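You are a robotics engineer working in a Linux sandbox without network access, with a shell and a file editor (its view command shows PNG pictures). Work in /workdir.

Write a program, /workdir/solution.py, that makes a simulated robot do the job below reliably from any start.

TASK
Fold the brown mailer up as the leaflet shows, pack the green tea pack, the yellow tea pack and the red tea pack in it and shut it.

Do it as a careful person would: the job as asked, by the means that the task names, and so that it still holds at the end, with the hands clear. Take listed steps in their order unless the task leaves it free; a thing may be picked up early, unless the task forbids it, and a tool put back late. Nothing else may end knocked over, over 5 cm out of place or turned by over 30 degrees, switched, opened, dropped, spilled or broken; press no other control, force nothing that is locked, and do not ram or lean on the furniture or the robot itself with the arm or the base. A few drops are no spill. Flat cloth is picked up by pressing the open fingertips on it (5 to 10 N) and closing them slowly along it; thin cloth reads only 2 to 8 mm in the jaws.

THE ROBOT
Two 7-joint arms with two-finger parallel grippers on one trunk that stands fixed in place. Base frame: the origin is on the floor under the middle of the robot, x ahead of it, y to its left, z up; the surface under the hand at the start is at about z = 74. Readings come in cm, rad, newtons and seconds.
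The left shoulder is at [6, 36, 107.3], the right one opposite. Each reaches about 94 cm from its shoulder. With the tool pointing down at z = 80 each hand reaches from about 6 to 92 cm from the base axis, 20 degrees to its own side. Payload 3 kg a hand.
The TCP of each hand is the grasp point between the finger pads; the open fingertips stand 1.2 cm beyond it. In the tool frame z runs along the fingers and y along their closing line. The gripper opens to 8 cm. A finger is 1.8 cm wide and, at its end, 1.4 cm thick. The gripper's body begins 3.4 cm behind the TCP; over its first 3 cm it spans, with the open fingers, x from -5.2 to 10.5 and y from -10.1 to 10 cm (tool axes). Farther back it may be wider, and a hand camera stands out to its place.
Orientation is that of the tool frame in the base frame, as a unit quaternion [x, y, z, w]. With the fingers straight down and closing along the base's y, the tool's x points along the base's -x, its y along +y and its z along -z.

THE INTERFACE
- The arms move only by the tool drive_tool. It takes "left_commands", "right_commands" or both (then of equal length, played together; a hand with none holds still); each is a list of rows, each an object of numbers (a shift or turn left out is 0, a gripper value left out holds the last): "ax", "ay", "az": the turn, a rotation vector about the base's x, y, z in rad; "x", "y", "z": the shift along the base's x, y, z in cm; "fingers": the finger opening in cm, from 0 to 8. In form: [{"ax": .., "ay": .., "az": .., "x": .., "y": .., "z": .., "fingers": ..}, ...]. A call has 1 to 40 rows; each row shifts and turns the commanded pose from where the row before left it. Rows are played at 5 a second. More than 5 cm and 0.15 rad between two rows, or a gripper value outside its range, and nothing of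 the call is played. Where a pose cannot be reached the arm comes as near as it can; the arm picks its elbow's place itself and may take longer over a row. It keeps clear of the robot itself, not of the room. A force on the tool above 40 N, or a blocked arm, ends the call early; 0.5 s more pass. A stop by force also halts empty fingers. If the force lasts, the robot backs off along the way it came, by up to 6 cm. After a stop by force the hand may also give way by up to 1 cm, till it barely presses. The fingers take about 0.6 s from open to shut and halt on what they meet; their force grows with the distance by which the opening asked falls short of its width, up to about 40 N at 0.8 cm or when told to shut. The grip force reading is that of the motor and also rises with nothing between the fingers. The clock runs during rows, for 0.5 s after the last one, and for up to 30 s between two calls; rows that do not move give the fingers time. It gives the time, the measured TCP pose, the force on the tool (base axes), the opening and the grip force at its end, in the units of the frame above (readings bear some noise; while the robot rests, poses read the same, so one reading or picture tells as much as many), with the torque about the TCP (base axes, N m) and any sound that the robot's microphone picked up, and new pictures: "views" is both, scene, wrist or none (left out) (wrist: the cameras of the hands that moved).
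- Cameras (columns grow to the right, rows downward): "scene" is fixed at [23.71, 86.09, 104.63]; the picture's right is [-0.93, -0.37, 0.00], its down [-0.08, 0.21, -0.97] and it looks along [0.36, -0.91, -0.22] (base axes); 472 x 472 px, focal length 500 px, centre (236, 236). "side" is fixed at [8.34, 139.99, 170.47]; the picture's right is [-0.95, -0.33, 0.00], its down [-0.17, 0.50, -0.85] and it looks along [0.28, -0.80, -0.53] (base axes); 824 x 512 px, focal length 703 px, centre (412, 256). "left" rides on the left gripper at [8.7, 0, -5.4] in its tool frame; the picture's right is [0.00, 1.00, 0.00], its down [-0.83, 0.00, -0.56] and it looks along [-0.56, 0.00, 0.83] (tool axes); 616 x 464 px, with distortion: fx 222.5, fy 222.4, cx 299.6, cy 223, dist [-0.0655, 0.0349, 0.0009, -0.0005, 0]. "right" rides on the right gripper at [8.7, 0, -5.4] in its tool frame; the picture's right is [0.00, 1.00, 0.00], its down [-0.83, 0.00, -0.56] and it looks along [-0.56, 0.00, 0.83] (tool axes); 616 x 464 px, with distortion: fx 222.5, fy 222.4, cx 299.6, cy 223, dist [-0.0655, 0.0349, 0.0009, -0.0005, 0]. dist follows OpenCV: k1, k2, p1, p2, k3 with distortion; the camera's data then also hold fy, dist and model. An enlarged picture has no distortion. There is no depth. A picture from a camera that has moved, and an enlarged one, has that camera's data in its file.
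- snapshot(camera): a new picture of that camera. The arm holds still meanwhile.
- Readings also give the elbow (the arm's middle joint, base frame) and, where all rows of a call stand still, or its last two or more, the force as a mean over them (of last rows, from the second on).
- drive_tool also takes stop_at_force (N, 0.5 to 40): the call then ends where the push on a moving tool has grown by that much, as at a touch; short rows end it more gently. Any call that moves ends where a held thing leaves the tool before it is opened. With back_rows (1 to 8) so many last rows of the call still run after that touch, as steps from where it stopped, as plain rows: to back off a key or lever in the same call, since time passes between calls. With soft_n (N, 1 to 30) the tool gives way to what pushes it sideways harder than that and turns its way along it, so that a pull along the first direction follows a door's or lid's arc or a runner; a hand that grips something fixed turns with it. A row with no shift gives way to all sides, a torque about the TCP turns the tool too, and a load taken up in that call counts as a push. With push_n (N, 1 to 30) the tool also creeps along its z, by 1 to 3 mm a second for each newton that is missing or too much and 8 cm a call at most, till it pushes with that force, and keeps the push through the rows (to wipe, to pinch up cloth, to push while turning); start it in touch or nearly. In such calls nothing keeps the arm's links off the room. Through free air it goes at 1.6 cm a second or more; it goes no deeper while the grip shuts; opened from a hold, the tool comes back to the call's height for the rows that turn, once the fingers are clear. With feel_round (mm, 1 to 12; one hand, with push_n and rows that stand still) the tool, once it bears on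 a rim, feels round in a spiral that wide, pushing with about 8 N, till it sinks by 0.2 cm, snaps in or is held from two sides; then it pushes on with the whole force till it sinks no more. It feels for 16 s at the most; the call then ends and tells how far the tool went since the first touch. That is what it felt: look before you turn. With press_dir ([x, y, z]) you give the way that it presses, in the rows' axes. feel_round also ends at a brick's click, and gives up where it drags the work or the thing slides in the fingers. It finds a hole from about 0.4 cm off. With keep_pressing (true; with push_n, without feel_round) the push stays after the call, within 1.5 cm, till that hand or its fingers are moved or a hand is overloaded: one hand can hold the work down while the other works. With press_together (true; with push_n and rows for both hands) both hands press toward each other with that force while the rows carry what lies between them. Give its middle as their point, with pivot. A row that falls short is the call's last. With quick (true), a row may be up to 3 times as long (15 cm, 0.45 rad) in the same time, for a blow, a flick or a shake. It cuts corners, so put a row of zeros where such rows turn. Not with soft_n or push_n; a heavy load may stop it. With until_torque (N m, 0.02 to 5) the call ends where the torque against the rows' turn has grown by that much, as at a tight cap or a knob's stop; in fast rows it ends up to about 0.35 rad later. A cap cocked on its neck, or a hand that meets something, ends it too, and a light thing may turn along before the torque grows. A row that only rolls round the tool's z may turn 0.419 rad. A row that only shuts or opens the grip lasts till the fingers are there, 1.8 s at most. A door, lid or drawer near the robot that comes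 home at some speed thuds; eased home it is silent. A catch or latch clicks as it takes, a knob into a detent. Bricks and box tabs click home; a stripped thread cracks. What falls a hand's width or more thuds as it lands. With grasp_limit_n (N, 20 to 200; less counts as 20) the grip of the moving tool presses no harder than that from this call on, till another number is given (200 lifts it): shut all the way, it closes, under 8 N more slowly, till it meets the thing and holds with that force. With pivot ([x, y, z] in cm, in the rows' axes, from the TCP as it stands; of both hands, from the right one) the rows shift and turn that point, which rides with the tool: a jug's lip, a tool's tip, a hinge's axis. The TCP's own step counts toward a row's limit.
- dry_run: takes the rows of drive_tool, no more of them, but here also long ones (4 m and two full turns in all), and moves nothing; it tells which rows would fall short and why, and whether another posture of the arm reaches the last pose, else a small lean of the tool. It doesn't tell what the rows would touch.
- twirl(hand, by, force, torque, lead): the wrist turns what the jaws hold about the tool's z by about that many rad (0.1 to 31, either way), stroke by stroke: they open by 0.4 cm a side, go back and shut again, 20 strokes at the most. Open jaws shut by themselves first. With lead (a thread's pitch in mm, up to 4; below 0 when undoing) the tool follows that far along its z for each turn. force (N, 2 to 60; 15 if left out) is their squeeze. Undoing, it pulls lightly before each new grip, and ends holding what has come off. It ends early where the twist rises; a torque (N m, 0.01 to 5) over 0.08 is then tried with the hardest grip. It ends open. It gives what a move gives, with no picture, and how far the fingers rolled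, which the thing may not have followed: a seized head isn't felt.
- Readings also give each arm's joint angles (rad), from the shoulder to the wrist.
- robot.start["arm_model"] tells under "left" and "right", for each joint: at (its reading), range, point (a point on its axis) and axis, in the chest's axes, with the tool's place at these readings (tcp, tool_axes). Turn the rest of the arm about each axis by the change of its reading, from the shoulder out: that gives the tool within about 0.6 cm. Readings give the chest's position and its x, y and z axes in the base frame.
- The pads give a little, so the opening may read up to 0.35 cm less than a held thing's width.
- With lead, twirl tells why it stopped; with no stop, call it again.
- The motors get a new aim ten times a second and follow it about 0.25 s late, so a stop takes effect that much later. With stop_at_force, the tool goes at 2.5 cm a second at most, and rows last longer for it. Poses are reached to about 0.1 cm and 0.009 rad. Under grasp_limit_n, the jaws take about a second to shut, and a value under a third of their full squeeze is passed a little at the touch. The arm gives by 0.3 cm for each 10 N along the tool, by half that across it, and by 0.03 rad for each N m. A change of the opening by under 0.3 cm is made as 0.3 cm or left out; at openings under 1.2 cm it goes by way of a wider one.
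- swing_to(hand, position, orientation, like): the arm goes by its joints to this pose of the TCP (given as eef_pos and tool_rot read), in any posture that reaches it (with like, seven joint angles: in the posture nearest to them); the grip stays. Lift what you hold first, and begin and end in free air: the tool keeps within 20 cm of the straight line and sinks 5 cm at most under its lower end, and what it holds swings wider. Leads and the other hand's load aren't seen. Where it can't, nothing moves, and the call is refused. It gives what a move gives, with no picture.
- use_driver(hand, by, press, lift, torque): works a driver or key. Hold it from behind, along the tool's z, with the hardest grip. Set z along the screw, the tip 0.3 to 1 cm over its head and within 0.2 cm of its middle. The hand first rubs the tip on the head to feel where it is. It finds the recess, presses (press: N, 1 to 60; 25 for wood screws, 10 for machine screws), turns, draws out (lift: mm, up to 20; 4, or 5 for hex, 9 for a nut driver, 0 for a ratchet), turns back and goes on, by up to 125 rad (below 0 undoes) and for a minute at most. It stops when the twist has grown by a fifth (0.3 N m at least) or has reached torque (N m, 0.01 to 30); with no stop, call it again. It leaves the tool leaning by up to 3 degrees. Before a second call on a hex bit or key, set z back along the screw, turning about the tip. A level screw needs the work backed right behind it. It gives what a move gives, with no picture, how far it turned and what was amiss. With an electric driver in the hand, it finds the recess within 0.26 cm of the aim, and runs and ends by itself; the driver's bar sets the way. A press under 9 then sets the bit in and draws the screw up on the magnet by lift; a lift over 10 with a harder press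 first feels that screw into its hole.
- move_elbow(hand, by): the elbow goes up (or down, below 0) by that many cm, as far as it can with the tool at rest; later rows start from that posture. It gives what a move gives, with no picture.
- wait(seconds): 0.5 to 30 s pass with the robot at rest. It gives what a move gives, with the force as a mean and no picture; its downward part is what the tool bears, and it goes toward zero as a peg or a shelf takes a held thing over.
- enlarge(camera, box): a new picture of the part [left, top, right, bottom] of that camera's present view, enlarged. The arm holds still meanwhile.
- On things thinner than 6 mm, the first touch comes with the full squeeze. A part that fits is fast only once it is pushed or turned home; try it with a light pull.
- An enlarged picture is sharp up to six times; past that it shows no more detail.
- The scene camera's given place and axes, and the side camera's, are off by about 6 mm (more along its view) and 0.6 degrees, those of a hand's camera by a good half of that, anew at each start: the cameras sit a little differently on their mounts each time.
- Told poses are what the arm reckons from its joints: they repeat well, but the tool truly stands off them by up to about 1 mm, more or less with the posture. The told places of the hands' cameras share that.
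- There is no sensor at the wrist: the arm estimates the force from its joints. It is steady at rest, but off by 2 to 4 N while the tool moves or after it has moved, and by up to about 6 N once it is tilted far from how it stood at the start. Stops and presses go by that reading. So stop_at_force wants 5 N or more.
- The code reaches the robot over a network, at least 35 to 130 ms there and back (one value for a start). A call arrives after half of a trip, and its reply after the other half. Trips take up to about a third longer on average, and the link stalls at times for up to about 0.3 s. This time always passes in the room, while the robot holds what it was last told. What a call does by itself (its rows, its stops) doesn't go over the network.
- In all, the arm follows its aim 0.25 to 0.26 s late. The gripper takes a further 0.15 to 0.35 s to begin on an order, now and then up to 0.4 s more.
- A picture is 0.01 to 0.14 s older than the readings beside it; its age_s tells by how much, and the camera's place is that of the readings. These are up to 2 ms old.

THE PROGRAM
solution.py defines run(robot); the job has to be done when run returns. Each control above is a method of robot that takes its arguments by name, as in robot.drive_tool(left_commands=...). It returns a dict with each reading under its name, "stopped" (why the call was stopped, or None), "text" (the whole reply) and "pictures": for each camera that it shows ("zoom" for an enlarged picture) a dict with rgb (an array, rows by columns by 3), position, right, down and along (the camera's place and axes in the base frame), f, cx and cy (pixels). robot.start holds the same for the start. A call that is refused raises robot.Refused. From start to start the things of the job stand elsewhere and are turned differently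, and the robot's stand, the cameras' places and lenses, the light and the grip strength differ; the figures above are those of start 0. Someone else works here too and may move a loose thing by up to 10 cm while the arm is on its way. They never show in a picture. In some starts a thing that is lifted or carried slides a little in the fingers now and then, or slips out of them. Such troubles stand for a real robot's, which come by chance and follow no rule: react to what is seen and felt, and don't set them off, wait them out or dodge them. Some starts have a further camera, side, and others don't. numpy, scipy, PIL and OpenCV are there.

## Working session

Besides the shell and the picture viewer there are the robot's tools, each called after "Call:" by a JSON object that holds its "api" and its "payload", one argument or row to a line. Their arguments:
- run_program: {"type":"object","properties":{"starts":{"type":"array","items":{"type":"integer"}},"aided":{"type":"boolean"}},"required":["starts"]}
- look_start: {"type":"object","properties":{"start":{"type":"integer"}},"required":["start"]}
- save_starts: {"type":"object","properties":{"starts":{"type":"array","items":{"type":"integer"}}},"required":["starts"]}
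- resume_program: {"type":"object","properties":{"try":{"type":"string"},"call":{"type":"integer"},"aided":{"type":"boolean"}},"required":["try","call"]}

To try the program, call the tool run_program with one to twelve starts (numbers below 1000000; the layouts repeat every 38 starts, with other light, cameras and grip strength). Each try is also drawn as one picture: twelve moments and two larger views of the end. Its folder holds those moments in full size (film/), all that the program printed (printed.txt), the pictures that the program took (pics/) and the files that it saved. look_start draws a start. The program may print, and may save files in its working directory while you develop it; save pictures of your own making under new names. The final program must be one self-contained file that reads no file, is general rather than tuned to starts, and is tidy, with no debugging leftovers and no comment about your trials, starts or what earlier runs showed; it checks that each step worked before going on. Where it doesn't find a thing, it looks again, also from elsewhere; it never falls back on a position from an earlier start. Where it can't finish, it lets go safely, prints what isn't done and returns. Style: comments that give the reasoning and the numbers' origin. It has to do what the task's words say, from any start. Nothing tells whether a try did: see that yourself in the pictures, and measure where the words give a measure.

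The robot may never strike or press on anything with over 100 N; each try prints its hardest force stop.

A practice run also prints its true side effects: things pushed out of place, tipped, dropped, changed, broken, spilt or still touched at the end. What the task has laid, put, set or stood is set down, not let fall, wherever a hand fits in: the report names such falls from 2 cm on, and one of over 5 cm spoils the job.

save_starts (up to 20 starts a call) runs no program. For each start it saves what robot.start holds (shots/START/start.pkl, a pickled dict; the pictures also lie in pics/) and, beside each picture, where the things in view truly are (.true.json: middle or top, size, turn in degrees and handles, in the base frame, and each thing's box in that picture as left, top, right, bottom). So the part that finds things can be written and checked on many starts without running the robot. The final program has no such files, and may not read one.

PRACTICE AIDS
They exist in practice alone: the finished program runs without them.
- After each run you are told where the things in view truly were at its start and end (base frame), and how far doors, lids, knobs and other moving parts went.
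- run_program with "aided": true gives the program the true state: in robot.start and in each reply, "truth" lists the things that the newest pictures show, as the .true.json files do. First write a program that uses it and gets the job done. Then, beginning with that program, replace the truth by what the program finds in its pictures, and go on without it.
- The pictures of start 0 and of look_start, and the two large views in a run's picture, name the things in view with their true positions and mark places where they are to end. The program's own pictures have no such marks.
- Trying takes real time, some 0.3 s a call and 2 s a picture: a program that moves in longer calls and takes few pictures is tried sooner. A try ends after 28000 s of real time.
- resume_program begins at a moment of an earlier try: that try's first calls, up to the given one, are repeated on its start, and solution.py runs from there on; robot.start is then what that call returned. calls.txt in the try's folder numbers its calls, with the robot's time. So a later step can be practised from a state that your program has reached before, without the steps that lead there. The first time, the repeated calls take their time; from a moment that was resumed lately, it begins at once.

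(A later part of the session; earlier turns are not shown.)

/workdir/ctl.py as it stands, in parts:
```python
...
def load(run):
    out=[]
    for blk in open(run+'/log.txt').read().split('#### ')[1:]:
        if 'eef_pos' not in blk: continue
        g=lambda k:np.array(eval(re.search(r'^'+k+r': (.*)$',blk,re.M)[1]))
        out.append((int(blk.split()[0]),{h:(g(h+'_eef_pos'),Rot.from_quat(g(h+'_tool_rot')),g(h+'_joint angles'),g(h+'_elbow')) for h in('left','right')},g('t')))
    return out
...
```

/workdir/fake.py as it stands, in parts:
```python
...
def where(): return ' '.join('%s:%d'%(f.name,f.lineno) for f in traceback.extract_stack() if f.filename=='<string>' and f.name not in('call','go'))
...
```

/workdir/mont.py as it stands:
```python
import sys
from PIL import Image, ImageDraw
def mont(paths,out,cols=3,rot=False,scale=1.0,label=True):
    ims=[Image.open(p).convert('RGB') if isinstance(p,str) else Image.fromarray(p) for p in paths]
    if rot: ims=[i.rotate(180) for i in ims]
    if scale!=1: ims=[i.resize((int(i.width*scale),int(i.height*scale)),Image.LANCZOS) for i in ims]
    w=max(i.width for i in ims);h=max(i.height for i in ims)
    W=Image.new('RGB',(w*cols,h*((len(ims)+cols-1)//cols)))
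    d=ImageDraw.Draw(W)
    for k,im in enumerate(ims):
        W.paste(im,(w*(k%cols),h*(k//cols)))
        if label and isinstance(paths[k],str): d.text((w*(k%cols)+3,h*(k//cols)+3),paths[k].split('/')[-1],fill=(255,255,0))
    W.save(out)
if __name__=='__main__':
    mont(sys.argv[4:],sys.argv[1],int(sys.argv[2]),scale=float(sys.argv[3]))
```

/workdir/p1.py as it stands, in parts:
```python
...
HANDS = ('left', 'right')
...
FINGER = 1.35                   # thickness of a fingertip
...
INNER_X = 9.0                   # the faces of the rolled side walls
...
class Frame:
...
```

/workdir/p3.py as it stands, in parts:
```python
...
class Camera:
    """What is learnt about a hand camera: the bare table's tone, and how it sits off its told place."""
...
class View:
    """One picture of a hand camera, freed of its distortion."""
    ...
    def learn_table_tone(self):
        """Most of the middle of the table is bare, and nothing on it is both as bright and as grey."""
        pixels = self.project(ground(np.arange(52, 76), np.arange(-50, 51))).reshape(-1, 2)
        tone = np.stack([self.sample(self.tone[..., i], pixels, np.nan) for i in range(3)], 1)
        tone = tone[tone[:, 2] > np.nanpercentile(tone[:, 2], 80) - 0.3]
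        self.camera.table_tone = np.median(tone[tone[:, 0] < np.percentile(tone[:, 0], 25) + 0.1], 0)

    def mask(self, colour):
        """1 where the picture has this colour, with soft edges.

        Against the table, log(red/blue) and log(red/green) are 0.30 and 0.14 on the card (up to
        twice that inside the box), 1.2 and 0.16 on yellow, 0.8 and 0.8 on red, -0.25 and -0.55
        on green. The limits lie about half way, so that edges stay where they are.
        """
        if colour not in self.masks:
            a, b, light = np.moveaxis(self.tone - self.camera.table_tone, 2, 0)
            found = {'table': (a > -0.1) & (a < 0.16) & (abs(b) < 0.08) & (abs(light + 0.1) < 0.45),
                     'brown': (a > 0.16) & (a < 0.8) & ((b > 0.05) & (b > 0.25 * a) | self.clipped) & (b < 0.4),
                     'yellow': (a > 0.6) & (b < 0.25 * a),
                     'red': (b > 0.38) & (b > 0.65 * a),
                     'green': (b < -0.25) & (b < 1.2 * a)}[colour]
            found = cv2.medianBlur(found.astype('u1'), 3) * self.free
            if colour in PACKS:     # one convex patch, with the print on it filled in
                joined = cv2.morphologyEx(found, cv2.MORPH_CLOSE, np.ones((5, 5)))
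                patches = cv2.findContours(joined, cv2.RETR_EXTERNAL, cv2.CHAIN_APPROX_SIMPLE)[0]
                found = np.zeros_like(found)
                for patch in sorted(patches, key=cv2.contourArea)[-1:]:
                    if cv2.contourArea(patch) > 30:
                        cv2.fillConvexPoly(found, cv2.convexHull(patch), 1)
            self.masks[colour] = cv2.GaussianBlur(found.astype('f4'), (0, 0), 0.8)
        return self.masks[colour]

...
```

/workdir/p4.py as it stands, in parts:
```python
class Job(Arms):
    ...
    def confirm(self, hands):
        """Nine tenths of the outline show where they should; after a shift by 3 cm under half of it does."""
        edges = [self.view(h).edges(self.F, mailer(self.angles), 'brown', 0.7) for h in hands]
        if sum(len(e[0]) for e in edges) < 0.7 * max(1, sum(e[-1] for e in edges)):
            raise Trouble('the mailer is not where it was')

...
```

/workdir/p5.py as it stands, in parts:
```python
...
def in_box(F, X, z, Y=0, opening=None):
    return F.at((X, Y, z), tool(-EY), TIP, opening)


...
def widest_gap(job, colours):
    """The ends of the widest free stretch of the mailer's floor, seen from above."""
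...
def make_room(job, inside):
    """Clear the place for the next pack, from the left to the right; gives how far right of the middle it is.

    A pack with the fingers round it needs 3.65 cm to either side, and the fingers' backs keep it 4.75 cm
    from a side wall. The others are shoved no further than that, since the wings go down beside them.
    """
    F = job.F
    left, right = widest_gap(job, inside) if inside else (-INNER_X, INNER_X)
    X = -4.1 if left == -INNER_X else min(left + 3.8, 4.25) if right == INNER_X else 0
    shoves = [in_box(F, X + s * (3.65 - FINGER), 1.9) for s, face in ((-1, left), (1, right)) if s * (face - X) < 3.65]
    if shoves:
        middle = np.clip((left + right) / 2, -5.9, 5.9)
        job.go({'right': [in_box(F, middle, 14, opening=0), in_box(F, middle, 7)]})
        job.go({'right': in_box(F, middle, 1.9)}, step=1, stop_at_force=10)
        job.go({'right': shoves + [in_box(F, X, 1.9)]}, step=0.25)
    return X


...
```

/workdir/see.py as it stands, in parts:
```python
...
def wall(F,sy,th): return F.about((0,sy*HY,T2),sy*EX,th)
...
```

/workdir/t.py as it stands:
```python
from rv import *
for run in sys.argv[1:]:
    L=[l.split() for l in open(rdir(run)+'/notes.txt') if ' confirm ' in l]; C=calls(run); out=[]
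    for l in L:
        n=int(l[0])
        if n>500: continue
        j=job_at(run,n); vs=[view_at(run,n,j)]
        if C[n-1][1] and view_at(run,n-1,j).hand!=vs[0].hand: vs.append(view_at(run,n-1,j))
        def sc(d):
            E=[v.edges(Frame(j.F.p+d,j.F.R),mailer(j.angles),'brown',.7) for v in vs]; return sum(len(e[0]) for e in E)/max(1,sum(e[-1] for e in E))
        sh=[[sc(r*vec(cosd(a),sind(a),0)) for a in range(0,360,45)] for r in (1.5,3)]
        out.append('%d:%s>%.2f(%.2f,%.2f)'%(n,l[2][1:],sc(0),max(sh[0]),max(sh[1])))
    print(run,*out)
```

View /workdir/m1.png

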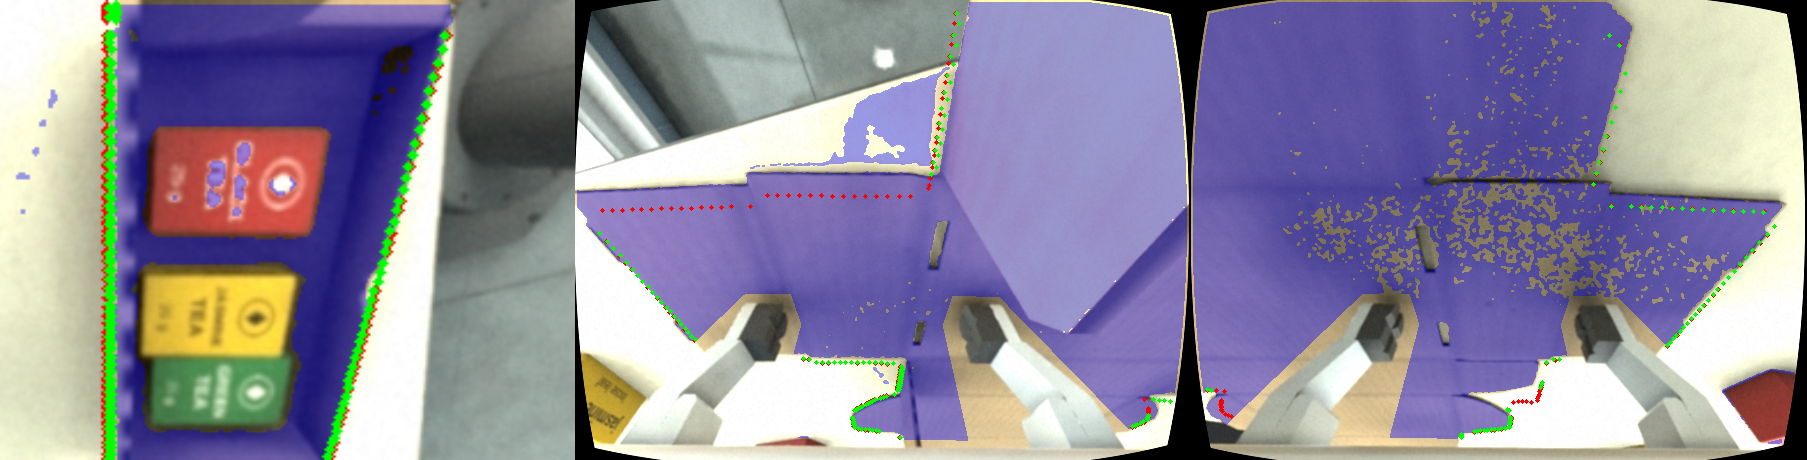

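```bash
cd /workdir && python - <<'E'
s=open('p3.py').read()
s=s.replace("""'brown': (a > 0.16) & (a < 0.8) & ((b > 0.05) & (b > 0.25 * a) | self.clipped) & (b < 0.4),""","""'brown': (a > 0.16) & (a < 0.8) & (b < 0.4)
                     & np.where(self.clipped, a > 0.22, (b > 0.05) & (b > 0.25 * a)),""")
open('p3.py','w').write(s)
s=open('p4.py').read()
s=s.replace("after a shift by 3 cm under half of it does.","after a shift by 3 cm 0.6 at most does.").replace("< 0.7 * max(1,","< 0.65 * max(1,")
open('p4.py','w').write(s)
E
python t.py 136_1035; ls shots | wc -l; ls shots | tr '\n' ' '; cat t_all.py | head -40
```

```text
136_1035 74:.88>0.88(0.63,0.34) 77:.82>0.82(0.61,0.53) 99:.92>0.92(0.59,0.36) 101:.90>0.90(0.60,0.41) 117:.96>0.96(0.66,0.29) 120:.99>0.99(0.88,0.39) 142:.82>0.88(0.75,0.30) 145:.81>0.81(0.83,0.32) 167:.86>0.91(0.95,0.51) 169:.72>0.95(0.93,0.49) 286:.87>1.00(0.46,0.30) 316:.00>1.00(0.54,0.41) 379:.00>1.00(0.54,0.37) 399:.00>1.00(0.85,0.28) 401:.00>1.00(0.85,0.26) 425:.77>0.79(0.62,0.37) 427:.85>0.88(0.73,0.37) 451:.91>0.95(0.76,0.56) 453:.90>0.94(0.77,0.59) 471:.98>0.98(0.56,0.41) 473:.98>0.98(0.46,0.26) 487:.98>0.98(0.75,0.60) 489:.98>0.97(0.78,0.58)
38
0 1 10 11 12 13 14 15 16 17 18 19 2 20 21 22 23 24 25 26 27 28 29 3 30 31 32 33 34 35 36 37 4 5 6 7 8 9 """Fold the mailer from its flat blank, pack the three tea packs in it and shut it.

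The hand cameras find everything by laying a jointed model of the mailer on the
outline of its colour. The work then goes: packs out of the way, blank slid to where
both arms reach it, ears, front and back wall, side walls with their tabs, packs,
wings, tuck and lid. A crease keeps about 58 % of the angle it was held at, so
whatever has to stand by itself is overbent first.

Lengths are in cm, angles in degrees and forces in N.
"""
from itertools import product

import cv2
import numpy as np
from scipy.ndimage import map_coordinates
from scipy.optimize import brentq, least_squares
from scipy.spatial.transform import Rotation as Rot

HANDS = ('left', 'right')
TABLE = 74.0
EX, EY, EZ = np.eye(3)

# The gripper. Where the robot's description has no figure, it is read off the pictures.
TIP = np.array([0, 0, 1.2])     # middle of the fingertips in the tool frame
FINGER = 1.35                   # thickness of a fingertip
PALM = 4.6                      # from the fingertips to the gripper's body
REACH = 77                      # level distance from the shoulder with the fingers straight down

# The mailer, measured on top views of the blank. Its frame has the origin under the
# middle of the floor, X along the long side and Y toward the lid.
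HALF = 0.15                     # half the card's thickness
SIDE_X, WALL_Y = 9.83, 5.91     # creases round the floor
EAR_X, EAR_LENGTH = 9.48, 5.47  # the ears' creases, and from there to their ends
SIDE_LENGTH = 12.07             # outer wall, top strip and inner wall lying flat
WING_X = 8.72                   # the wings' creases
LID_LENGTH, TUCK_LENGTH = 11.44, 5.16
LID_HINGE = np.array([0, WALL_Y, 5.94])             # with the back wall upright
BLANK_MIDDLE, BLANK_RADIUS = (0, 4.9, 0), 24.4      # the circle round the flat blank

PACKS = ('green', 'yellow', 'red')
```

Call:
{"api": "save_starts", "payload": {
  "starts": [2000,2001,2002,2003,2004,2005,2006,2007,2008,2009,2010,2011,2012,2013,2014,2015,2016,2017,2018,2019]
}}

```text
shots/2000: start.pkl, pics/000_scene.true.json, pics/000_right.true.json, pics/000_left.true.json, pics/000_side.true.json
shots/2001: start.pkl, pics/000_scene.true.json, pics/000_right.true.json, pics/000_left.true.json, pics/000_side.true.json
shots/2002: start.pkl, pics/000_scene.true.json, pics/000_right.true.json, pics/000_left.true.json, pics/000_side.true.json
shots/2003: start.pkl, pics/000_scene.true.json, pics/000_right.true.json, pics/000_left.true.json, pics/000_side.true.json
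shots/2004: start.pkl, pics/000_scene.true.json, pics/000_right.true.json, pics/000_left.true.json, pics/000_side.true.json
shots/2005: start.pkl, pics/000_scene.true.json, pics/000_right.true.json, pics/000_left.true.json, pics/000_side.true.json
shots/2006: start.pkl, pics/000_scene.true.json, pics/000_right.true.json, pics/000_left.true.json, pics/000_side.true.json
shots/2007: start.pkl, pics/000_scene.true.json, pics/000_right.true.json, pics/000_left.true.json, pics/000_side.true.json
shots/2008: start.pkl, pics/000_scene.true.json, pics/000_right.true.json, pics/000_left.true.json, pics/000_side.true.json
shots/2009: start.pkl, pics/000_scene.true.json, pics/000_right.true.json, pics/000_left.true.json, pics/000_side.true.json
shots/2010: start.pkl, pics/000_scene.true.json, pics/000_right.true.json, pics/000_left.true.json, pics/000_side.true.json
shots/2011: start.pkl, pics/000_scene.true.json, pics/000_right.true.json, pics/000_left.true.json, pics/000_side.true.json
shots/2012: start.pkl, pics/000_scene.true.json, pics/000_right.true.json, pics/000_left.true.json, pics/000_side.true.json
shots/2013: start.pkl, pics/000_scene.true.json, pics/000_right.true.json, pics/000_left.true.json, pics/000_side.true.json
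shots/2014: start.pkl, pics/000_scene.true.json, pics/000_right.true.json, pics/000_left.true.json, pics/000_side.true.json
shots/2015: start.pkl, pics/000_scene.true.json, pics/000_right.true.json, pics/000_left.true.json, pics/000_side.true.json
shots/2016: start.pkl, pics/000_scene.true.json, pics/000_right.true.json, pics/000_left.true.json, pics/000_side.true.json
shots/2017: start.pkl, pics/000_scene.true.json, pics/000_right.true.json, pics/000_left.true.json, pics/000_side.true.json
shots/2018: start.pkl, pics/000_scene.true.json, pics/000_right.true.json, pics/000_left.true.json, pics/000_side.true.json
shots/2019: start.pkl, pics/000_scene.true.json, pics/000_right.true.json, pics/000_left.true.json, pics/000_side.true.json
```

Call:
{"api": "save_starts", "payload": {
  "starts": [2020,2021,2022,2023,2024,2025,2026,2027,2028,2029,2030,2031,2032,2033,2034,2035,2036,2037,2038,2039]
}}

```text
shots/2020: start.pkl, pics/000_scene.true.json, pics/000_right.true.json, pics/000_left.true.json, pics/000_side.true.json
shots/2021: start.pkl, pics/000_scene.true.json, pics/000_right.true.json, pics/000_left.true.json, pics/000_side.true.json
shots/2022: start.pkl, pics/000_scene.true.json, pics/000_right.true.json, pics/000_left.true.json, pics/000_side.true.json
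shots/2023: start.pkl, pics/000_scene.true.json, pics/000_right.true.json, pics/000_left.true.json, pics/000_side.true.json
shots/2024: start.pkl, pics/000_scene.true.json, pics/000_right.true.json, pics/000_left.true.json, pics/000_side.true.json
shots/2025: start.pkl, pics/000_scene.true.json, pics/000_right.true.json, pics/000_left.true.json, pics/000_side.true.json
shots/2026: start.pkl, pics/000_scene.true.json, pics/000_right.true.json, pics/000_left.true.json, pics/000_side.true.json
shots/2027: start.pkl, pics/000_scene.true.json, pics/000_right.true.json, pics/000_left.true.json, pics/000_side.true.json
shots/2028: start.pkl, pics/000_scene.true.json, pics/000_right.true.json, pics/000_left.true.json, pics/000_side.true.json
shots/2029: start.pkl, pics/000_scene.true.json, pics/000_right.true.json, pics/000_left.true.json, pics/000_side.true.json
shots/2030: start.pkl, pics/000_scene.true.json, pics/000_right.true.json, pics/000_left.true.json, pics/000_side.true.json
shots/2031: start.pkl, pics/000_scene.true.json, pics/000_right.true.json, pics/000_left.true.json, pics/000_side.true.json
shots/2032: start.pkl, pics/000_scene.true.json, pics/000_right.true.json, pics/000_left.true.json, pics/000_side.true.json
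shots/2033: start.pkl, pics/000_scene.true.json, pics/000_right.true.json, pics/000_left.true.json, pics/000_side.true.json
shots/2034: start.pkl, pics/000_scene.true.json, pics/000_right.true.json, pics/000_left.true.json, pics/000_side.true.json
shots/2035: start.pkl, pics/000_scene.true.json, pics/000_right.true.json, pics/000_left.true.json, pics/000_side.true.json
shots/2036: start.pkl, pics/000_scene.true.json, pics/000_right.true.json, pics/000_left.true.json, pics/000_side.true.json
shots/2037: start.pkl, pics/000_scene.true.json, pics/000_right.true.json, pics/000_left.true.json, pics/000_side.true.json
shots/2038: start.pkl, pics/000_scene.true.json, pics/000_right.true.json, pics/000_left.true.json, pics/000_side.true.json
shots/2039: start.pkl, pics/000_scene.true.json, pics/000_right.true.json, pics/000_left.true.json, pics/000_side.true.json
```

Call:
{"api": "save_starts", "payload": {
  "starts": [2040,2041,2042,2043,2044,2045,2046,2047,2048,2049,2050,2051,2052,2053,2054,2055,2056,2057,2058,2059]
}}

```text
shots/2040: start.pkl, pics/000_scene.true.json, pics/000_right.true.json, pics/000_left.true.json, pics/000_side.true.json
shots/2041: start.pkl, pics/000_scene.true.json, pics/000_right.true.json, pics/000_left.true.json, pics/000_side.true.json
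shots/2042: start.pkl, pics/000_scene.true.json, pics/000_right.true.json, pics/000_left.true.json, pics/000_side.true.json
shots/2043: start.pkl, pics/000_scene.true.json, pics/000_right.true.json, pics/000_left.true.json, pics/000_side.true.json
shots/2044: start.pkl, pics/000_scene.true.json, pics/000_right.true.json, pics/000_left.true.json, pics/000_side.true.json
shots/2045: start.pkl, pics/000_scene.true.json, pics/000_right.true.json, pics/000_left.true.json, pics/000_side.true.json
shots/2046: start.pkl, pics/000_scene.true.json, pics/000_right.true.json, pics/000_left.true.json, pics/000_side.true.json
shots/2047: start.pkl, pics/000_scene.true.json, pics/000_right.true.json, pics/000_left.true.json, pics/000_side.true.json
shots/2048: start.pkl, pics/000_scene.true.json, pics/000_right.true.json, pics/000_left.true.json, pics/000_side.true.json
shots/2049: start.pkl, pics/000_scene.true.json, pics/000_right.true.json, pics/000_left.true.json, pics/000_side.true.json
shots/2050: start.pkl, pics/000_scene.true.json, pics/000_right.true.json, pics/000_left.true.json, pics/000_side.true.json
shots/2051: start.pkl, pics/000_scene.true.json, pics/000_right.true.json, pics/000_left.true.json, pics/000_side.true.json
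shots/2052: start.pkl, pics/000_scene.true.json, pics/000_right.true.json, pics/000_left.true.json, pics/000_side.true.json
shots/2053: start.pkl, pics/000_scene.true.json, pics/000_right.true.json, pics/000_left.true.json, pics/000_side.true.json
shots/2054: start.pkl, pics/000_scene.true.json, pics/000_right.true.json, pics/000_left.true.json, pics/000_side.true.json
shots/2055: start.pkl, pics/000_scene.true.json, pics/000_right.true.json, pics/000_left.true.json, pics/000_side.true.json
shots/2056: start.pkl, pics/000_scene.true.json, pics/000_right.true.json, pics/000_left.true.json, pics/000_side.true.json
shots/2057: start.pkl, pics/000_scene.true.json, pics/000_right.true.json, pics/000_left.true.json, pics/000_side.true.json
shots/2058: start.pkl, pics/000_scene.true.json, pics/000_right.true.json, pics/000_left.true.json, pics/000_side.true.json
shots/2059: start.pkl, pics/000_scene.true.json, pics/000_right.true.json, pics/000_left.true.json, pics/000_side.true.json
```

```bash
cd /workdir && cat > t2.py <<'E'
from rv import *
import os
rows=[]
for d in sorted(os.listdir('shots'),key=int):
    S=pickle.load(open('shots/%s/start.pkl'%d,'rb'))
    for h in HANDS:
        p=S['pictures'][h]; v=View(p,Camera(),Frame(S[h+'_eef_pos'],Rot.from_quat(S[h+'_tool_rot'])),8); v.learn_table_tone()
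        m=(v.mask('table')>.9); g=p['rgb'][...,1].astype('f4'); noise=np.median(abs(g-cv2.GaussianBlur(g,(0,0),1.2))[m]) if m.any() else -1
        rows.append((int(d),h[0],*v.camera.table_tone[:2],np.exp(v.camera.table_tone[2])-4,v.clipped[v.free>0].mean(),noise/np.exp(v.camera.table_tone[2])*100))
for k,name in ((2,'r-b'),(3,'r-g'),(4,'bright'),(5,'clip'),(6,'noise%')):
    r=sorted(rows,key=lambda x:x[k]); print(name,*['%d%s:%.2f'%(x[0],x[1],x[k]) for x in r[:4]+r[len(r)//2:len(r)//2+1]+r[-6:]])
E
python t2.py
```

```text
r-b 34l:-0.14 1l:-0.10 2028l:-0.09 2036l:-0.08 2044r:0.06 2032l:0.15 24r:0.15 11l:0.18 2049l:0.18 2040l:0.19 2023r:0.21
r-g 34l:-0.14 2028l:-0.13 2054l:-0.10 2036l:-0.10 2009r:-0.02 2030r:0.03 2046l:0.03 2007l:0.03 11l:0.04 2040l:0.05 2023r:0.07
bright 27l:86.06 2029r:100.76 2003l:102.48 2041r:103.38 2046l:127.81 2l:160.46 2021l:160.48 2027l:165.86 2005l:167.93 2045l:176.53 2008l:180.29
clip 0l:0.00 0r:0.00 1l:0.00 1r:0.00 2012l:0.00 2058l:0.00 2058r:0.00 2059l:0.00 2059r:0.00 2008l:0.00 2005r:0.01
noise% 30r:0.36 2014l:0.37 2052r:0.37 5l:0.37 11r:0.62 2040l:1.18 2041r:1.20 2049r:1.23 2038r:1.28 2013r:1.29 26r:1.31
```

```bash
cd /workdir && python - <<'E'
from PIL import Image
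import numpy as np,glob
for d in sorted(glob.glob('runs/135_*')+glob.glob('runs/133_*')+glob.glob('runs/124_*')):
    out=[]
    for h in ('left','right'):
        P=sorted(glob.glob(d+'/pics/*_%s.png'%h),key=lambda p:int(p.split('/')[-1].split('_')[0]))
        out.append('/'.join('%d'%np.percentile(np.array(Image.open(p).convert('RGB'))[:300,:,1],90) for p in (P[0],P[1],P[-1])))
    print(d[-4:],*out,end=' | ')
E
```

```text
1000 144/138/194 149/191/143 | 1001 136/142/174 194/190/143 | 1002 155/144/165 149/213/155 | 1003 133/143/157 215/151/141 | 1004 132/118/137 204/146/158 | 1005 139/124/162 191/193/149 | 1006 154/146/164 189/199/160 | 1007 127/130/127 150/202/140 | 1008 159/162/170 131/195/138 | 1009 155/165/201 148/209/151 | 1010 135/115/136 197/216/148 | 1011 171/161/197 168/211/177 | 1012 149/152/175 227/177/174 | 1013 135/120/156 209/222/142 | 1014 139/144/190 201/231/135 | 1015 121/141/144 137/203/139 | 1016 154/142/165 166/192/163 | 1017 165/162/190 150/225/173 | 1018 161/166/177 146/226/159 | 1019 173/159/194 238/176/188 | 1020 138/146/173 248/229/200 | 1021 150/125/141 144/184/147 | 1022 157/152/165 187/214/136 | 1023 133/129/157 188/196/133 | 1024 137/136/163 254/244/168 | 1025 126/126/136 155/209/166 | 1026 150/162/174 196/212/170 | 1027 154/146/170 209/153/160 | 1028 144/155/174 219/222/178 | 1029 137/123/141 164/217/156 | 1030 156/148/174 255/255/255 | 1031 116/128/155 214/212/164 | 1032 151/149/165 122/169/140 | 1033 168/140/170 194/232/166 | 1034 141/136/169 219/201/132 | 1035 123/118/146 255/255/255 | 
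```

```bash
cd /workdir && python - <<'E'
from PIL import Image
import numpy as np,glob
rows=[]
for d in ('runs/135_start1035','runs/135_start1030','runs/135_start1024'):
    P=sorted(glob.glob(d+'/pics/*_right.png'),key=lambda p:int(p.split('/')[-1].split('_')[0]))
    rows.append(np.hstack([np.array(Image.open(p).convert('RGB').resize((308,232))) for p in (P[0],P[1],P[len(P)//2],P[-1])]))
Image.fromarray(np.vstack(rows)).save('m1.png')
E
```

```text
(no output)
```

View /workdir/m1.png

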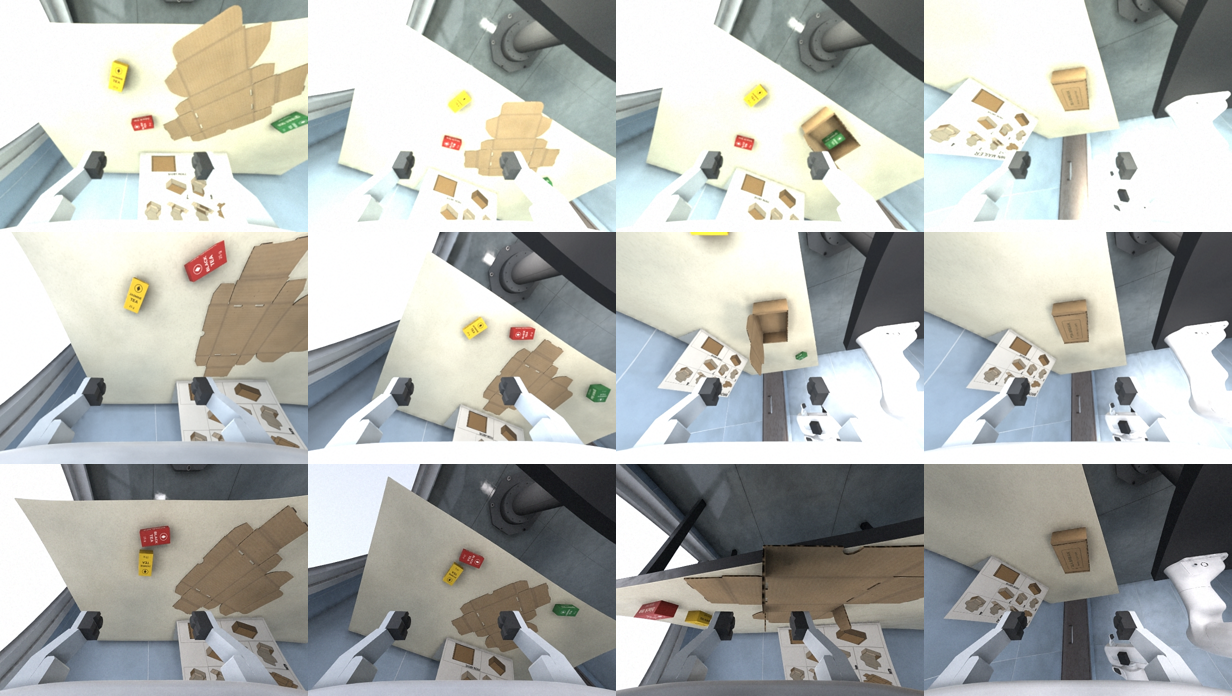

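```bash
cd /workdir && python - <<'E'
s=open('p5.py').read()
old=s[s.index("    A pack with the fingers round it needs 3.65"):s.index("    if shoves:")]
new='''    A pack with the fingers round it needs 3.65 cm to either side, and the fingers' backs keep it 4.75 cm
    from a side wall. The others are shoved no further than that, since the wings go down beside them;
    they end up some 0.4 cm beyond where the fingertip was sent.
    """
    F = job.F
    left, right = widest_gap(job, inside) if inside else (-INNER_X, INNER_X)
    X = -4.1 if left == -INNER_X else min(left + 3.8, 4.25) if right == INNER_X else 0
    shoves = [in_box(F, X + s * (3.5 - FINGER), 1.9) for s, face in ((-1, left), (1, right)) if s * (face - X) < 3.65]
'''
open('p5.py','w').write(s.replace(old,new))
E
./mk dev
```

```text
(no output)
```

Call:
{"api": "run_program", "payload": {
  "starts": [1035,1030,2008,2023],
  "aided": true
}}

```text
start 1035: the program ran to its end; ended at 939 s after 473 calls; force stops 0; side effects: none; picture: runs/148_start1035/film.png
truly, at the start (base frame, cm): brown mailer middle [64.7, 7.1, 74.1], turned 121.0 degrees; green tea pack middle [68.8, 31.9, 75.5], turned 54.0 degrees; brown mailer inside top [64.4, 6.9, 74.3], turned 121.0 degrees; yellow tea pack middle [52.2, -28.6, 75.5], turned 71.0 degrees; red tea pack middle [69.4, -22.2, 75.5], turned -167.0 degrees; brown mailer right inner wall middle [54.8, 23.5, 74.1], turned to 0.0 degrees (shut 90.0, open 0.0); brown mailer right wall top middle [56.5, 20.8, 74.1], turned to 0.0 degrees (shut 90.0, open 0.0); brown mailer right front ear middle [65.9, 21.9, 74.1], turned to -0.0 degrees (shut 90.0, open 0.0); brown mailer left lid wing middle [55.2, -11.2, 74.1], turned to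 0.0 degrees (shut 90.0, open 0.0); brown mailer right outer wall middle [58.1, 18.0, 74.1], turned to -0.0 degrees (shut 90.0, open 0.0); brown mailer tuck flap middle [42.7, -6.2, 74.1], turned to -0.0 degrees (shut 90.0, open 0.0); brown mailer left back ear middle [63.5, -7.8, 74.1], turned to 0.0 degrees (shut 90.0, open 0.0); brown mailer lid middle [49.8, -1.9, 74.1], turned to -0.0 degrees (shut 90.0, open 0.0); brown mailer right back ear middle [51.0, 13.0, 74.1], turned to 0.0 degrees (shut 90.0, open 0.0); brown mailer front wall middle [72.2, 11.6, 74.1], turned to 0.0 degrees (shut 90.0, open 0.0); brown mailer back wall middle [57.1, 2.5, 74.1], turned to -0.0 degrees (shut 90.0, open 0.0)
truly, at the end (base frame, cm): brown mailer middle [54.1, -1.0, 74.1], turned -104.0 degrees; green tea pack middle [55.4, 4.8, 75.8], turned 76.0 degrees; brown mailer inside top [54.4, -1.1, 74.3], turned -104.0 degrees; yellow tea pack middle [55.1, 0.6, 75.8], turned 76.0 degrees; red tea pack middle [53.7, -5.2, 75.8], turned 76.0 degrees; brown mailer right wall top middle [51.7, -10.2, 80.0], turned to 88.4 degrees (shut 90.0, open 0.0); brown mailer left wall top middle [56.4, 8.2, 80.0], turned to 87.9 degrees (shut 90.0, open 0.0); brown mailer right outer wall middle [51.6, -10.5, 77.1], turned to 89.5 degrees (shut 90.0, open 0.0); brown mailer right lid wing middle [51.9, -9.3, 77.8], turned to 92.5 degrees (shut 90.0, open 0.0); brown mailer right back ear middle [54.8, -11.0, 76.9], turned to 89.5 degrees (shut 90.0, open 0.0); brown mailer right inner wall middle [51.8, -9.8, 77.1], turned to 90.9 degrees (shut 90.0, open 0.0); brown mailer right front ear middle [48.5, -9.4, 77.0], turned to 89.5 degrees (shut 90.0, open 0.0); brown mailer left front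 ear middle [53.2, 9.1, 77.0], turned to 89.5 degrees (shut 90.0, open 0.0); brown mailer left outer wall middle [56.5, 8.6, 77.1], turned to 89.5 degrees (shut 90.0, open 0.0); brown mailer left lid wing middle [56.1, 7.4, 77.8], turned to 93.3 degrees (shut 90.0, open 0.0); brown mailer left inner wall middle [56.3, 7.9, 77.1], turned to 91.4 degrees (shut 90.0, open 0.0)
truly, parts that move: brown mailer right inner wall turns from 90 (shut) to 0 (open) degrees: 0 at the start, 0 to 111.4 on the way, 90.9 at the end; brown mailer right wall top turns from 90 (shut) to 0 (open) degrees: 0 at the start, 0 to 90.1 on the way, 88.4 at the end; brown mailer right front ear turns from 90 (shut) to 0 (open) degrees: -0 at the start, -0 to 154.4 on the way, 89.5 at the end; brown mailer left lid wing turns from 90 (shut) to 0 (open) degrees: 0 at the start, 0 to 159.3 on the way, 93.3 at the end; brown mailer right outer wall turns from 90 (shut) to 0 (open) degrees: -0 at the start, -0 to 90 on the way, 89.5 at the end; brown mailer tuck flap turns from 90 (shut) to 0 (open) degrees: -0 at the start, -0.1 to 116.7 on the way, 90.7 at the end; brown mailer left back ear turns from 90 (shut) to 0 (open) degrees: 0 at the start, 0 to 157.8 on the way, 89.5 at the end; brown mailer lid turns from 90 (shut) to 0 (open) degrees: -0 at the start, -1.4 to 88.8 on the way, 88.8 at the end
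done 473

start 1030: the program ran to its end; ended at 1002 s after 486 calls; force stops 0; side effects: none; picture: runs/148_start1030/film.png
truly, at the start (base frame, cm): brown mailer middle [59.9, 7.9, 74.1], turned 1.0 degrees; green tea pack middle [45.7, 41.2, 75.5], turned -51.0 degrees; brown mailer inside top [59.9, 8.3, 74.3], turned 1.0 degrees; yellow tea pack middle [48.0, -24.5, 75.5], turned 66.0 degrees; red tea pack middle [41.0, -8.4, 75.5], turned -149.0 degrees; brown mailer left lid wing middle [48.8, 25.3, 74.1], turned to 0.0 degrees (shut 90.0, open 0.0); brown mailer left front ear middle [47.9, -0.9, 74.1], turned to -0.0 degrees (shut 90.0, open 0.0); brown mailer left back ear middle [47.7, 16.4, 74.1], turned to 0.0 degrees (shut 90.0, open 0.0); brown mailer front wall middle [60.0, -0.8, 74.1], turned to 0.0 degrees (shut 90.0, open 0.0); brown mailer lid middle [59.6, 25.4, 74.1], turned to -0.0 degrees (shut 90.0, open 0.0); brown mailer back wall middle [59.8, 16.8, 74.1], turned to -0.0 degrees (shut 90.0, open 0.0); brown mailer tuck flap middle [59.5, 33.7, 74.1], turned to -0.0 degrees (shut 90.0, open 0.0); brown mailer left outer wall middle [47.2, 7.7, 74.1], turned to -0.0 degrees (shut 90.0, open 0.0); brown mailer left wall top middle [43.9, 7.7, 74.1], turned to 0.0 degrees (shut 90.0, open 0.0); brown mailer left inner wall middle [40.7, 7.6, 74.1], turned to 0.0 degrees (shut 90.0, open 0.0); brown mailer right lid wing middle [70.5, 25.7, 74.1], turned to 0.0 degrees (shut 90.0, open 0.0)
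truly, at the end (base frame, cm): brown mailer middle [54.0, -0.5, 74.1], turned -106.0 degrees; green tea pack middle [55.2, 5.1, 75.8], turned -106.0 degrees; brown mailer inside top [54.3, -0.6, 74.3], turned -106.0 degrees; yellow tea pack middle [54.4, 1.1, 75.8], turned 74.0 degrees; red tea pack middle [53.0, -4.6, 75.8], turned -106.0 degrees; brown mailer right wall top middle [51.4, -9.6, 80.0], turned to 89.2 degrees (shut 90.0, open 0.0); brown mailer left wall top middle [56.5, 8.7, 80.0], turned to 88.6 degrees (shut 90.0, open 0.0); brown mailer right outer wall middle [51.3, -10.0, 77.1], turned to 89.5 degrees (shut 90.0, open 0.0); brown mailer right back ear middle [54.5, -10.5, 76.9], turned to 89.5 degrees (shut 90.0, open 0.0); brown mailer right lid wing middle [51.6, -8.8, 77.6], turned to 91.0 degrees (shut 90.0, open 0.0); brown mailer right inner wall middle [51.5, -9.3, 77.1], turned to 90.1 degrees (shut 90.0, open 0.0); brown mailer left front ear middle [53.3, 9.6, 77.0], turned to 89.5 degrees (shut 90.0, open 0.0); brown mailer right front ear middle [48.2, -8.7, 77.0], turned to 89.5 degrees (shut 90.0, open 0.0); brown mailer left outer wall middle [56.6, 9.0, 77.1], turned to 89.5 degrees (shut 90.0, open 0.0); brown mailer left lid wing middle [56.2, 7.9, 77.6], turned to 92.0 degrees (shut 90.0, open 0.0); brown mailer left inner wall middle [56.4, 8.3, 77.1], turned to 90.7 degrees (shut 90.0, open 0.0)
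truly, parts that move: brown mailer left lid wing turns from 90 (shut) to 0 (open) degrees: 0 at the start, 0 to 157 on the way, 92 at the end; brown mailer left front ear turns from 90 (shut) to 0 (open) degrees: -0 at the start, -0.8 to 157 on the way, 89.5 at the end; brown mailer left back ear turns from 90 (shut) to 0 (open) degrees: 0 at the start, 0 to 153.4 on the way, 89.5 at the end; brown mailer front wall turns from 90 (shut) to 0 (open) degrees: 0 at the start, 0 to 91.8 on the way, 89.2 at the end; brown mailer lid turns from 90 (shut) to 0 (open) degrees: -0 at the start, -1.8 to 90.5 on the way, 90.5 at the end; brown mailer back wall turns from 90 (shut) to 0 (open) degrees: -0 at the start, -0 to 91.3 on the way, 91.2 at the end; brown mailer tuck flap turns from 90 (shut) to 0 (open) degrees: -0 at the start, -0.7 to 113.5 on the way, 89.1 at the end; brown mailer left outer wall turns from 90 (shut) to 0 (open) degrees: -0 at the start, -0 to 90.4 on the way, 89.5 at the end
Trying again, as something in the mailer is in the way of the red pack.
done 486

start 2008: the program ran to its end; ended at 1035 s after 526 calls; force stops 0; side effects: none; picture: runs/148_start2008/film.png
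truly, at the start (base frame, cm): brown mailer middle [56.7, 4.8, 74.1], turned -106.0 degrees; green tea pack middle [77.6, 32.8, 75.5], turned 120.0 degrees; brown mailer inside top [57.1, 4.7, 74.3], turned -106.0 degrees; yellow tea pack middle [74.7, -24.7, 75.5], turned -169.0 degrees; red tea pack middle [64.4, -22.8, 75.5], turned -86.0 degrees; brown mailer left front ear middle [51.7, 18.8, 74.1], turned to -0.0 degrees (shut 90.0, open 0.0); brown mailer left wall top middle [61.2, 20.2, 74.1], turned to 0.0 degrees (shut 90.0, open 0.0); brown mailer left inner wall middle [62.0, 23.2, 74.1], turned to 0.0 degrees (shut 90.0, open 0.0); brown mailer left outer wall middle [60.3, 17.0, 74.1], turned to -0.0 degrees (shut 90.0, open 0.0); brown mailer front wall middle [48.3, 7.3, 74.1], turned to 0.0 degrees (shut 90.0, open 0.0); brown mailer right inner wall middle [51.3, -13.6, 74.1], turned to 0.0 degrees (shut 90.0, open 0.0); brown mailer right wall top middle [52.2, -10.5, 74.1], turned to 0.0 degrees (shut 90.0, open 0.0); brown mailer right outer wall middle [53.1, -7.4, 74.1], turned to -0.0 degrees (shut 90.0, open 0.0); brown mailer left back ear middle [68.4, 14.0, 74.1], turned to 0.0 degrees (shut 90.0, open 0.0); brown mailer right front ear middle [45.0, -4.4, 74.1], turned to -0.0 degrees (shut 90.0, open 0.0); brown mailer right back ear middle [61.6, -9.2, 74.1], turned to 0.0 degrees (shut 90.0, open 0.0)
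truly, at the end (base frame, cm): brown mailer middle [54.6, -0.9, 74.1], turned -102.0 degrees; green tea pack middle [55.6, 4.9, 75.8], turned 79.0 degrees; brown mailer inside top [55.0, -1.0, 74.3], turned -102.0 degrees; yellow tea pack middle [54.7, 0.9, 75.8], turned 78.0 degrees; red tea pack middle [53.7, -5.1, 75.8], turned -102.0 degrees; brown mailer right wall top middle [52.6, -10.3, 80.0], turned to 88.8 degrees (shut 90.0, open 0.0); brown mailer left wall top middle [56.5, 8.4, 80.0], turned to 89.1 degrees (shut 90.0, open 0.0); brown mailer right outer wall middle [52.5, -10.6, 77.1], turned to 89.5 degrees (shut 90.0, open 0.0); brown mailer right lid wing middle [52.8, -9.3, 77.6], turned to 93.4 degrees (shut 90.0, open 0.0); brown mailer right inner wall middle [52.7, -9.9, 77.1], turned to 90.5 degrees (shut 90.0, open 0.0); brown mailer right back ear middle [55.7, -10.9, 76.9], turned to 89.5 degrees (shut 90.0, open 0.0); brown mailer right front ear middle [49.3, -9.6, 77.0], turned to 89.5 degrees (shut 90.0, open 0.0); brown mailer left front ear middle [53.3, 9.1, 77.0], turned to 89.5 degrees (shut 90.0, open 0.0); brown mailer left outer wall middle [56.6, 8.7, 77.1], turned to 89.5 degrees (shut 90.0, open 0.0); brown mailer left lid wing middle [56.4, 7.5, 77.6], turned to 92.6 degrees (shut 90.0, open 0.0); brown mailer left inner wall middle [56.5, 8.0, 77.1], turned to 90.2 degrees (shut 90.0, open 0.0)
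truly, parts that move: brown mailer left front ear turns from 90 (shut) to 0 (open) degrees: -0 at the start, -1.5 to 157.8 on the way, 89.5 at the end; brown mailer left wall top turns from 90 (shut) to 0 (open) degrees: 0 at the start, 0 to 96 on the way, 89.1 at the end; brown mailer left inner wall turns from 90 (shut) to 0 (open) degrees: 0 at the start, 0 to 105.6 on the way, 90.2 at the end; brown mailer left outer wall turns from 90 (shut) to 0 (open) degrees: -0 at the start, -0.1 to 90.2 on the way, 89.5 at the end; brown mailer front wall turns from 90 (shut) to 0 (open) degrees: 0 at the start, 0 to 91.5 on the way, 89.2 at the end; brown mailer right inner wall turns from 90 (shut) to 0 (open) degrees: 0 at the start, 0 to 110.1 on the way, 90.5 at the end; brown mailer right wall top turns from 90 (shut) to 0 (open) degrees: 0 at the start, 0 to 99.2 on the way, 88.8 at the end; brown mailer right outer wall turns from 90 (shut) to 0 (open) degrees: -0 at the start, -0 to 90.4 on the way, 89.5 at the end
Trying again, as something in the mailer is in the way of the red pack.
Trying again, as something in the mailer is in the way of the red pack.
done 526

start 2023: the program ran to its end; ended at 936 s after 470 calls; force stops 0; side effects: none; picture: runs/148_start2023/film.png
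truly, at the start (base frame, cm): brown mailer middle [64.7, 7.1, 74.1], turned 121.0 degrees; green tea pack middle [68.8, 31.9, 75.5], turned 54.0 degrees; brown mailer inside top [64.4, 6.9, 74.3], turned 121.0 degrees; yellow tea pack middle [52.2, -28.6, 75.5], turned 71.0 degrees; red tea pack middle [69.4, -22.2, 75.5], turned -167.0 degrees; brown mailer right inner wall middle [54.8, 23.5, 74.1], turned to 0.0 degrees (shut 90.0, open 0.0); brown mailer right front ear middle [65.9, 21.9, 74.1], turned to -0.0 degrees (shut 90.0, open 0.0); brown mailer right wall top middle [56.5, 20.8, 74.1], turned to 0.0 degrees (shut 90.0, open 0.0); brown mailer right outer wall middle [58.1, 18.0, 74.1], turned to -0.0 degrees (shut 90.0, open 0.0); brown mailer right back ear middle [51.0, 13.0, 74.1], turned to 0.0 degrees (shut 90.0, open 0.0); brown mailer front wall middle [72.2, 11.6, 74.1], turned to 0.0 degrees (shut 90.0, open 0.0); brown mailer left lid wing middle [55.2, -11.2, 74.1], turned to 0.0 degrees (shut 90.0, open 0.0); brown mailer left back ear middle [63.5, -7.8, 74.1], turned to 0.0 degrees (shut 90.0, open 0.0); brown mailer left inner wall middle [74.6, -9.3, 74.1], turned to 0.0 degrees (shut 90.0, open 0.0); brown mailer back wall middle [57.1, 2.5, 74.1], turned to -0.0 degrees (shut 90.0, open 0.0); brown mailer right lid wing middle [44.1, 7.3, 74.1], turned to 0.0 degrees (shut 90.0, open 0.0)
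truly, at the end (base frame, cm): brown mailer middle [53.0, -0.9, 74.1], turned -101.0 degrees; green tea pack middle [54.2, 4.7, 75.8], turned 80.0 degrees; brown mailer inside top [53.4, -1.0, 74.3], turned -101.0 degrees; yellow tea pack middle [53.4, 0.6, 75.8], turned 79.0 degrees; red tea pack middle [52.4, -5.1, 75.8], turned 79.0 degrees; brown mailer right wall top middle [51.2, -10.2, 80.0], turned to 87.9 degrees (shut 90.0, open 0.0); brown mailer left wall top middle [54.9, 8.4, 80.0], turned to 88.1 degrees (shut 90.0, open 0.0); brown mailer right outer wall middle [51.1, -10.6, 77.1], turned to 89.5 degrees (shut 90.0, open 0.0); brown mailer right lid wing middle [51.3, -9.3, 77.8], turned to 92.7 degrees (shut 90.0, open 0.0); brown mailer right back ear middle [54.3, -10.9, 76.9], turned to 89.5 degrees (shut 90.0, open 0.0); brown mailer right inner wall middle [51.2, -9.9, 77.1], turned to 91.4 degrees (shut 90.0, open 0.0); brown mailer right front ear middle [47.9, -9.6, 76.9], turned to 89.5 degrees (shut 90.0, open 0.0); brown mailer left front ear middle [51.7, 9.1, 76.9], turned to 89.5 degrees (shut 90.0, open 0.0); brown mailer left outer wall middle [55.0, 8.7, 77.1], turned to 89.5 degrees (shut 90.0, open 0.0); brown mailer left lid wing middle [54.7, 7.6, 77.8], turned to 92.2 degrees (shut 90.0, open 0.0); brown mailer left inner wall middle [54.8, 8.0, 77.1], turned to 91.2 degrees (shut 90.0, open 0.0)
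truly, parts that move: brown mailer right inner wall turns from 90 (shut) to 0 (open) degrees: 0 at the start, 0 to 111.8 on the way, 91.4 at the end; brown mailer right front ear turns from 90 (shut) to 0 (open) degrees: -0 at the start, -0 to 155.6 on the way, 89.5 at the end; brown mailer right wall top turns from 90 (shut) to 0 (open) degrees: 0 at the start, 0 to 89.6 on the way, 87.9 at the end; brown mailer right outer wall turns from 90 (shut) to 0 (open) degrees: -0 at the start, -0 to 90.3 on the way, 89.5 at the end; brown mailer right back ear turns from 90 (shut) to 0 (open) degrees: 0 at the start, 0 to 156.8 on the way, 89.5 at the end; brown mailer front wall turns from 90 (shut) to 0 (open) degrees: 0 at the start, 0 to 91.7 on the way, 89.3 at the end; brown mailer left lid wing turns from 90 (shut) to 0 (open) degrees: 0 at the start, 0 to 157.5 on the way, 92.2 at the end; brown mailer left back ear turns from 90 (shut) to 0 (open) degrees: 0 at the start, 0 to 159.6 on the way, 89.5 at the end
done 470
```

```bash
cd /workdir && for r in 1030 2008 2023 1035; do echo == $r; grep -E 'gap|put_in red|let_go|stopped' runs/148_start$r/notes.txt | tail -12 | cut -c1-150; done; cat loc.py
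```

```text
== 1030
43 ~ stopped in row 12 (right hand): the force on the tool changed by as much as was asked; the commanded pose now lies on the row's line, as far alon
270 ~ stopped in row 11 (left hand): the force on the tool changed by as much as was asked; the commanded pose now lies on the row's line, as far alon
282 gap [-2.3  9. ] green [-4.19  0.09  1.8 ] 1
299 ~ stopped in row 11 (right hand): the force on the tool changed by as much as was asked; the commanded pose now lies on the row's line, as far alo
312 gap [3.5 9. ] green [-4.39  0.    1.8 ] 1 yellow [1.42 0.37 1.8 ] -0
320 >> put_in red 4.25
333 ~ stopped in row 3 (right hand): the force on the tool changed by as much as was asked; the commanded pose now lies on the row's line, as far alon
333 >> let_go
334 ~ stopped in row 17 (right hand): the held thing left the tool; the commanded pose is now the measured one
345 gap [0.8 9. ] green [-5.12  0.01  1.8 ] 1 yellow [-1.17  0.38  1.8 ] 1
353 >> put_in red 4.25
366 ~ stopped in row 12 (right hand): the force on the tool changed by as much as was asked; the commanded pose now lies on the row's line, as far alo
== 2008
319 >> put_in red 4.25
332 ~ stopped in row 4 (right hand): the force on the tool changed by as much as was asked; the commanded pose now lies on the row's line, as far alon
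332 >> let_go
335 ~ stopped in row 13 (right hand): the force on the tool changed by as much as was asked; the commanded pose now lies on the row's line, as far alo
348 gap [1.1 9. ] green [-5.1   0.06  1.8 ] -0 yellow [-1.05 -0.01  1.8 ] -0
356 >> put_in red 4.25
369 ~ stopped in row 3 (right hand): the force on the tool changed by as much as was asked; the commanded pose now lies on the row's line, as far alon
369 >> let_go
372 ~ stopped in row 12 (right hand): the force on the tool changed by as much as was asked; the commanded pose now lies on the row's line, as far alo
385 gap [1.2 9. ] green [-5.16  0.12  1.8 ] -0 yellow [-1.09 -0.05  1.8 ] -0
393 >> put_in red 4.25
406 ~ stopped in row 12 (right hand): the force on the tool changed by as much as was asked; the commanded pose now lies on the row's line, as far alo
== 2023
24 ~ stopped in row 12 (left hand): the force on the tool changed by as much as was asked; the commanded pose now lies on the row's line, as far along
41 ~ stopped in row 12 (right hand): the force on the tool changed by as much as was asked; the commanded pose now lies on the row's line, as far alon
286 ~ stopped in row 13 (left hand): the force on the tool changed by as much as was asked; the commanded pose now lies on the row's line, as far alon
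299 gap [-2.2  9. ] green [-4.1   0.25  1.8 ] -0
316 ~ stopped in row 12 (right hand): the force on the tool changed by as much as was asked; the commanded pose now lies on the row's line, as far alo
329 gap [3.8 9. ] green [-4.37  0.15  1.8 ] -0 yellow [1.62 0.17 1.8 ] -0
337 >> put_in red 4.25
350 ~ stopped in row 13 (right hand): the force on the tool changed by as much as was asked; the commanded pose now lies on the row's line, as far alo
== 1035
44 ~ stopped in row 13 (right hand): the force on the tool changed by as much as was asked; the commanded pose now lies on the row's line, as far alon
289 ~ stopped in row 12 (left hand): the force on the tool changed by as much as was asked; the commanded pose now lies on the row's line, as far alon
302 gap [-2.  9.] green [-3.98 -0.19  1.8 ] 0
319 ~ stopped in row 12 (right hand): the force on the tool changed by as much as was asked; the commanded pose now lies on the row's line, as far alo
332 gap [4.2 9. ] green [-4.08 -0.16  1.8 ] 0 yellow [1.75 0.48 1.8 ] 0
340 >> put_in red 4.25
"""loc.py RUN_START A B: hand poses and forces in the box frame (last state)"""
import sys,re,glob,numpy as np
from scipy.spatial.transform import Rotation as Rot
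run='runs/'+sys.argv[1].replace('_','_start'); a,b=int(sys.argv[2]),int(sys.argv[3])
S=[l for l in open(run+'/states.txt') if int(l.split()[0])<=max(a,int(open(run+'/states.txt').readline().split()[0]))]; x,y,yaw=eval(S[-1].split(' ',1)[1])[1]; R=Rot.from_euler('z',-yaw,degrees=True)
for blk in open(run+'/log.txt').read().split('#### ')[1:]:
    n=int(blk.split()[0])
    if a<=n<=b and 'eef_pos' in blk:
        g=lambda k:np.array(eval(re.search(r'^'+k+r': (.*)$',blk,re.M)[1])); o=[]
        for h in('left','right'):
            T=Rot.from_quat(g(h+'_tool_rot')); o.append('%s tip %5.2f %5.2f %5.2f F %3.0f %3.0f %3.0f o%.2f'%(h[0].upper(),*R.apply(g(h+'_eef_pos')+T.apply([0,0,1.2])-[x,y,74]),*R.apply(g(h+'_wrist_force')),g(h+'_opening')))
        print(n,*o,*[l[:40] for l in blk.split('\n') if l.startswith(('heard','stopped')) or 'out of reach' in l])
```

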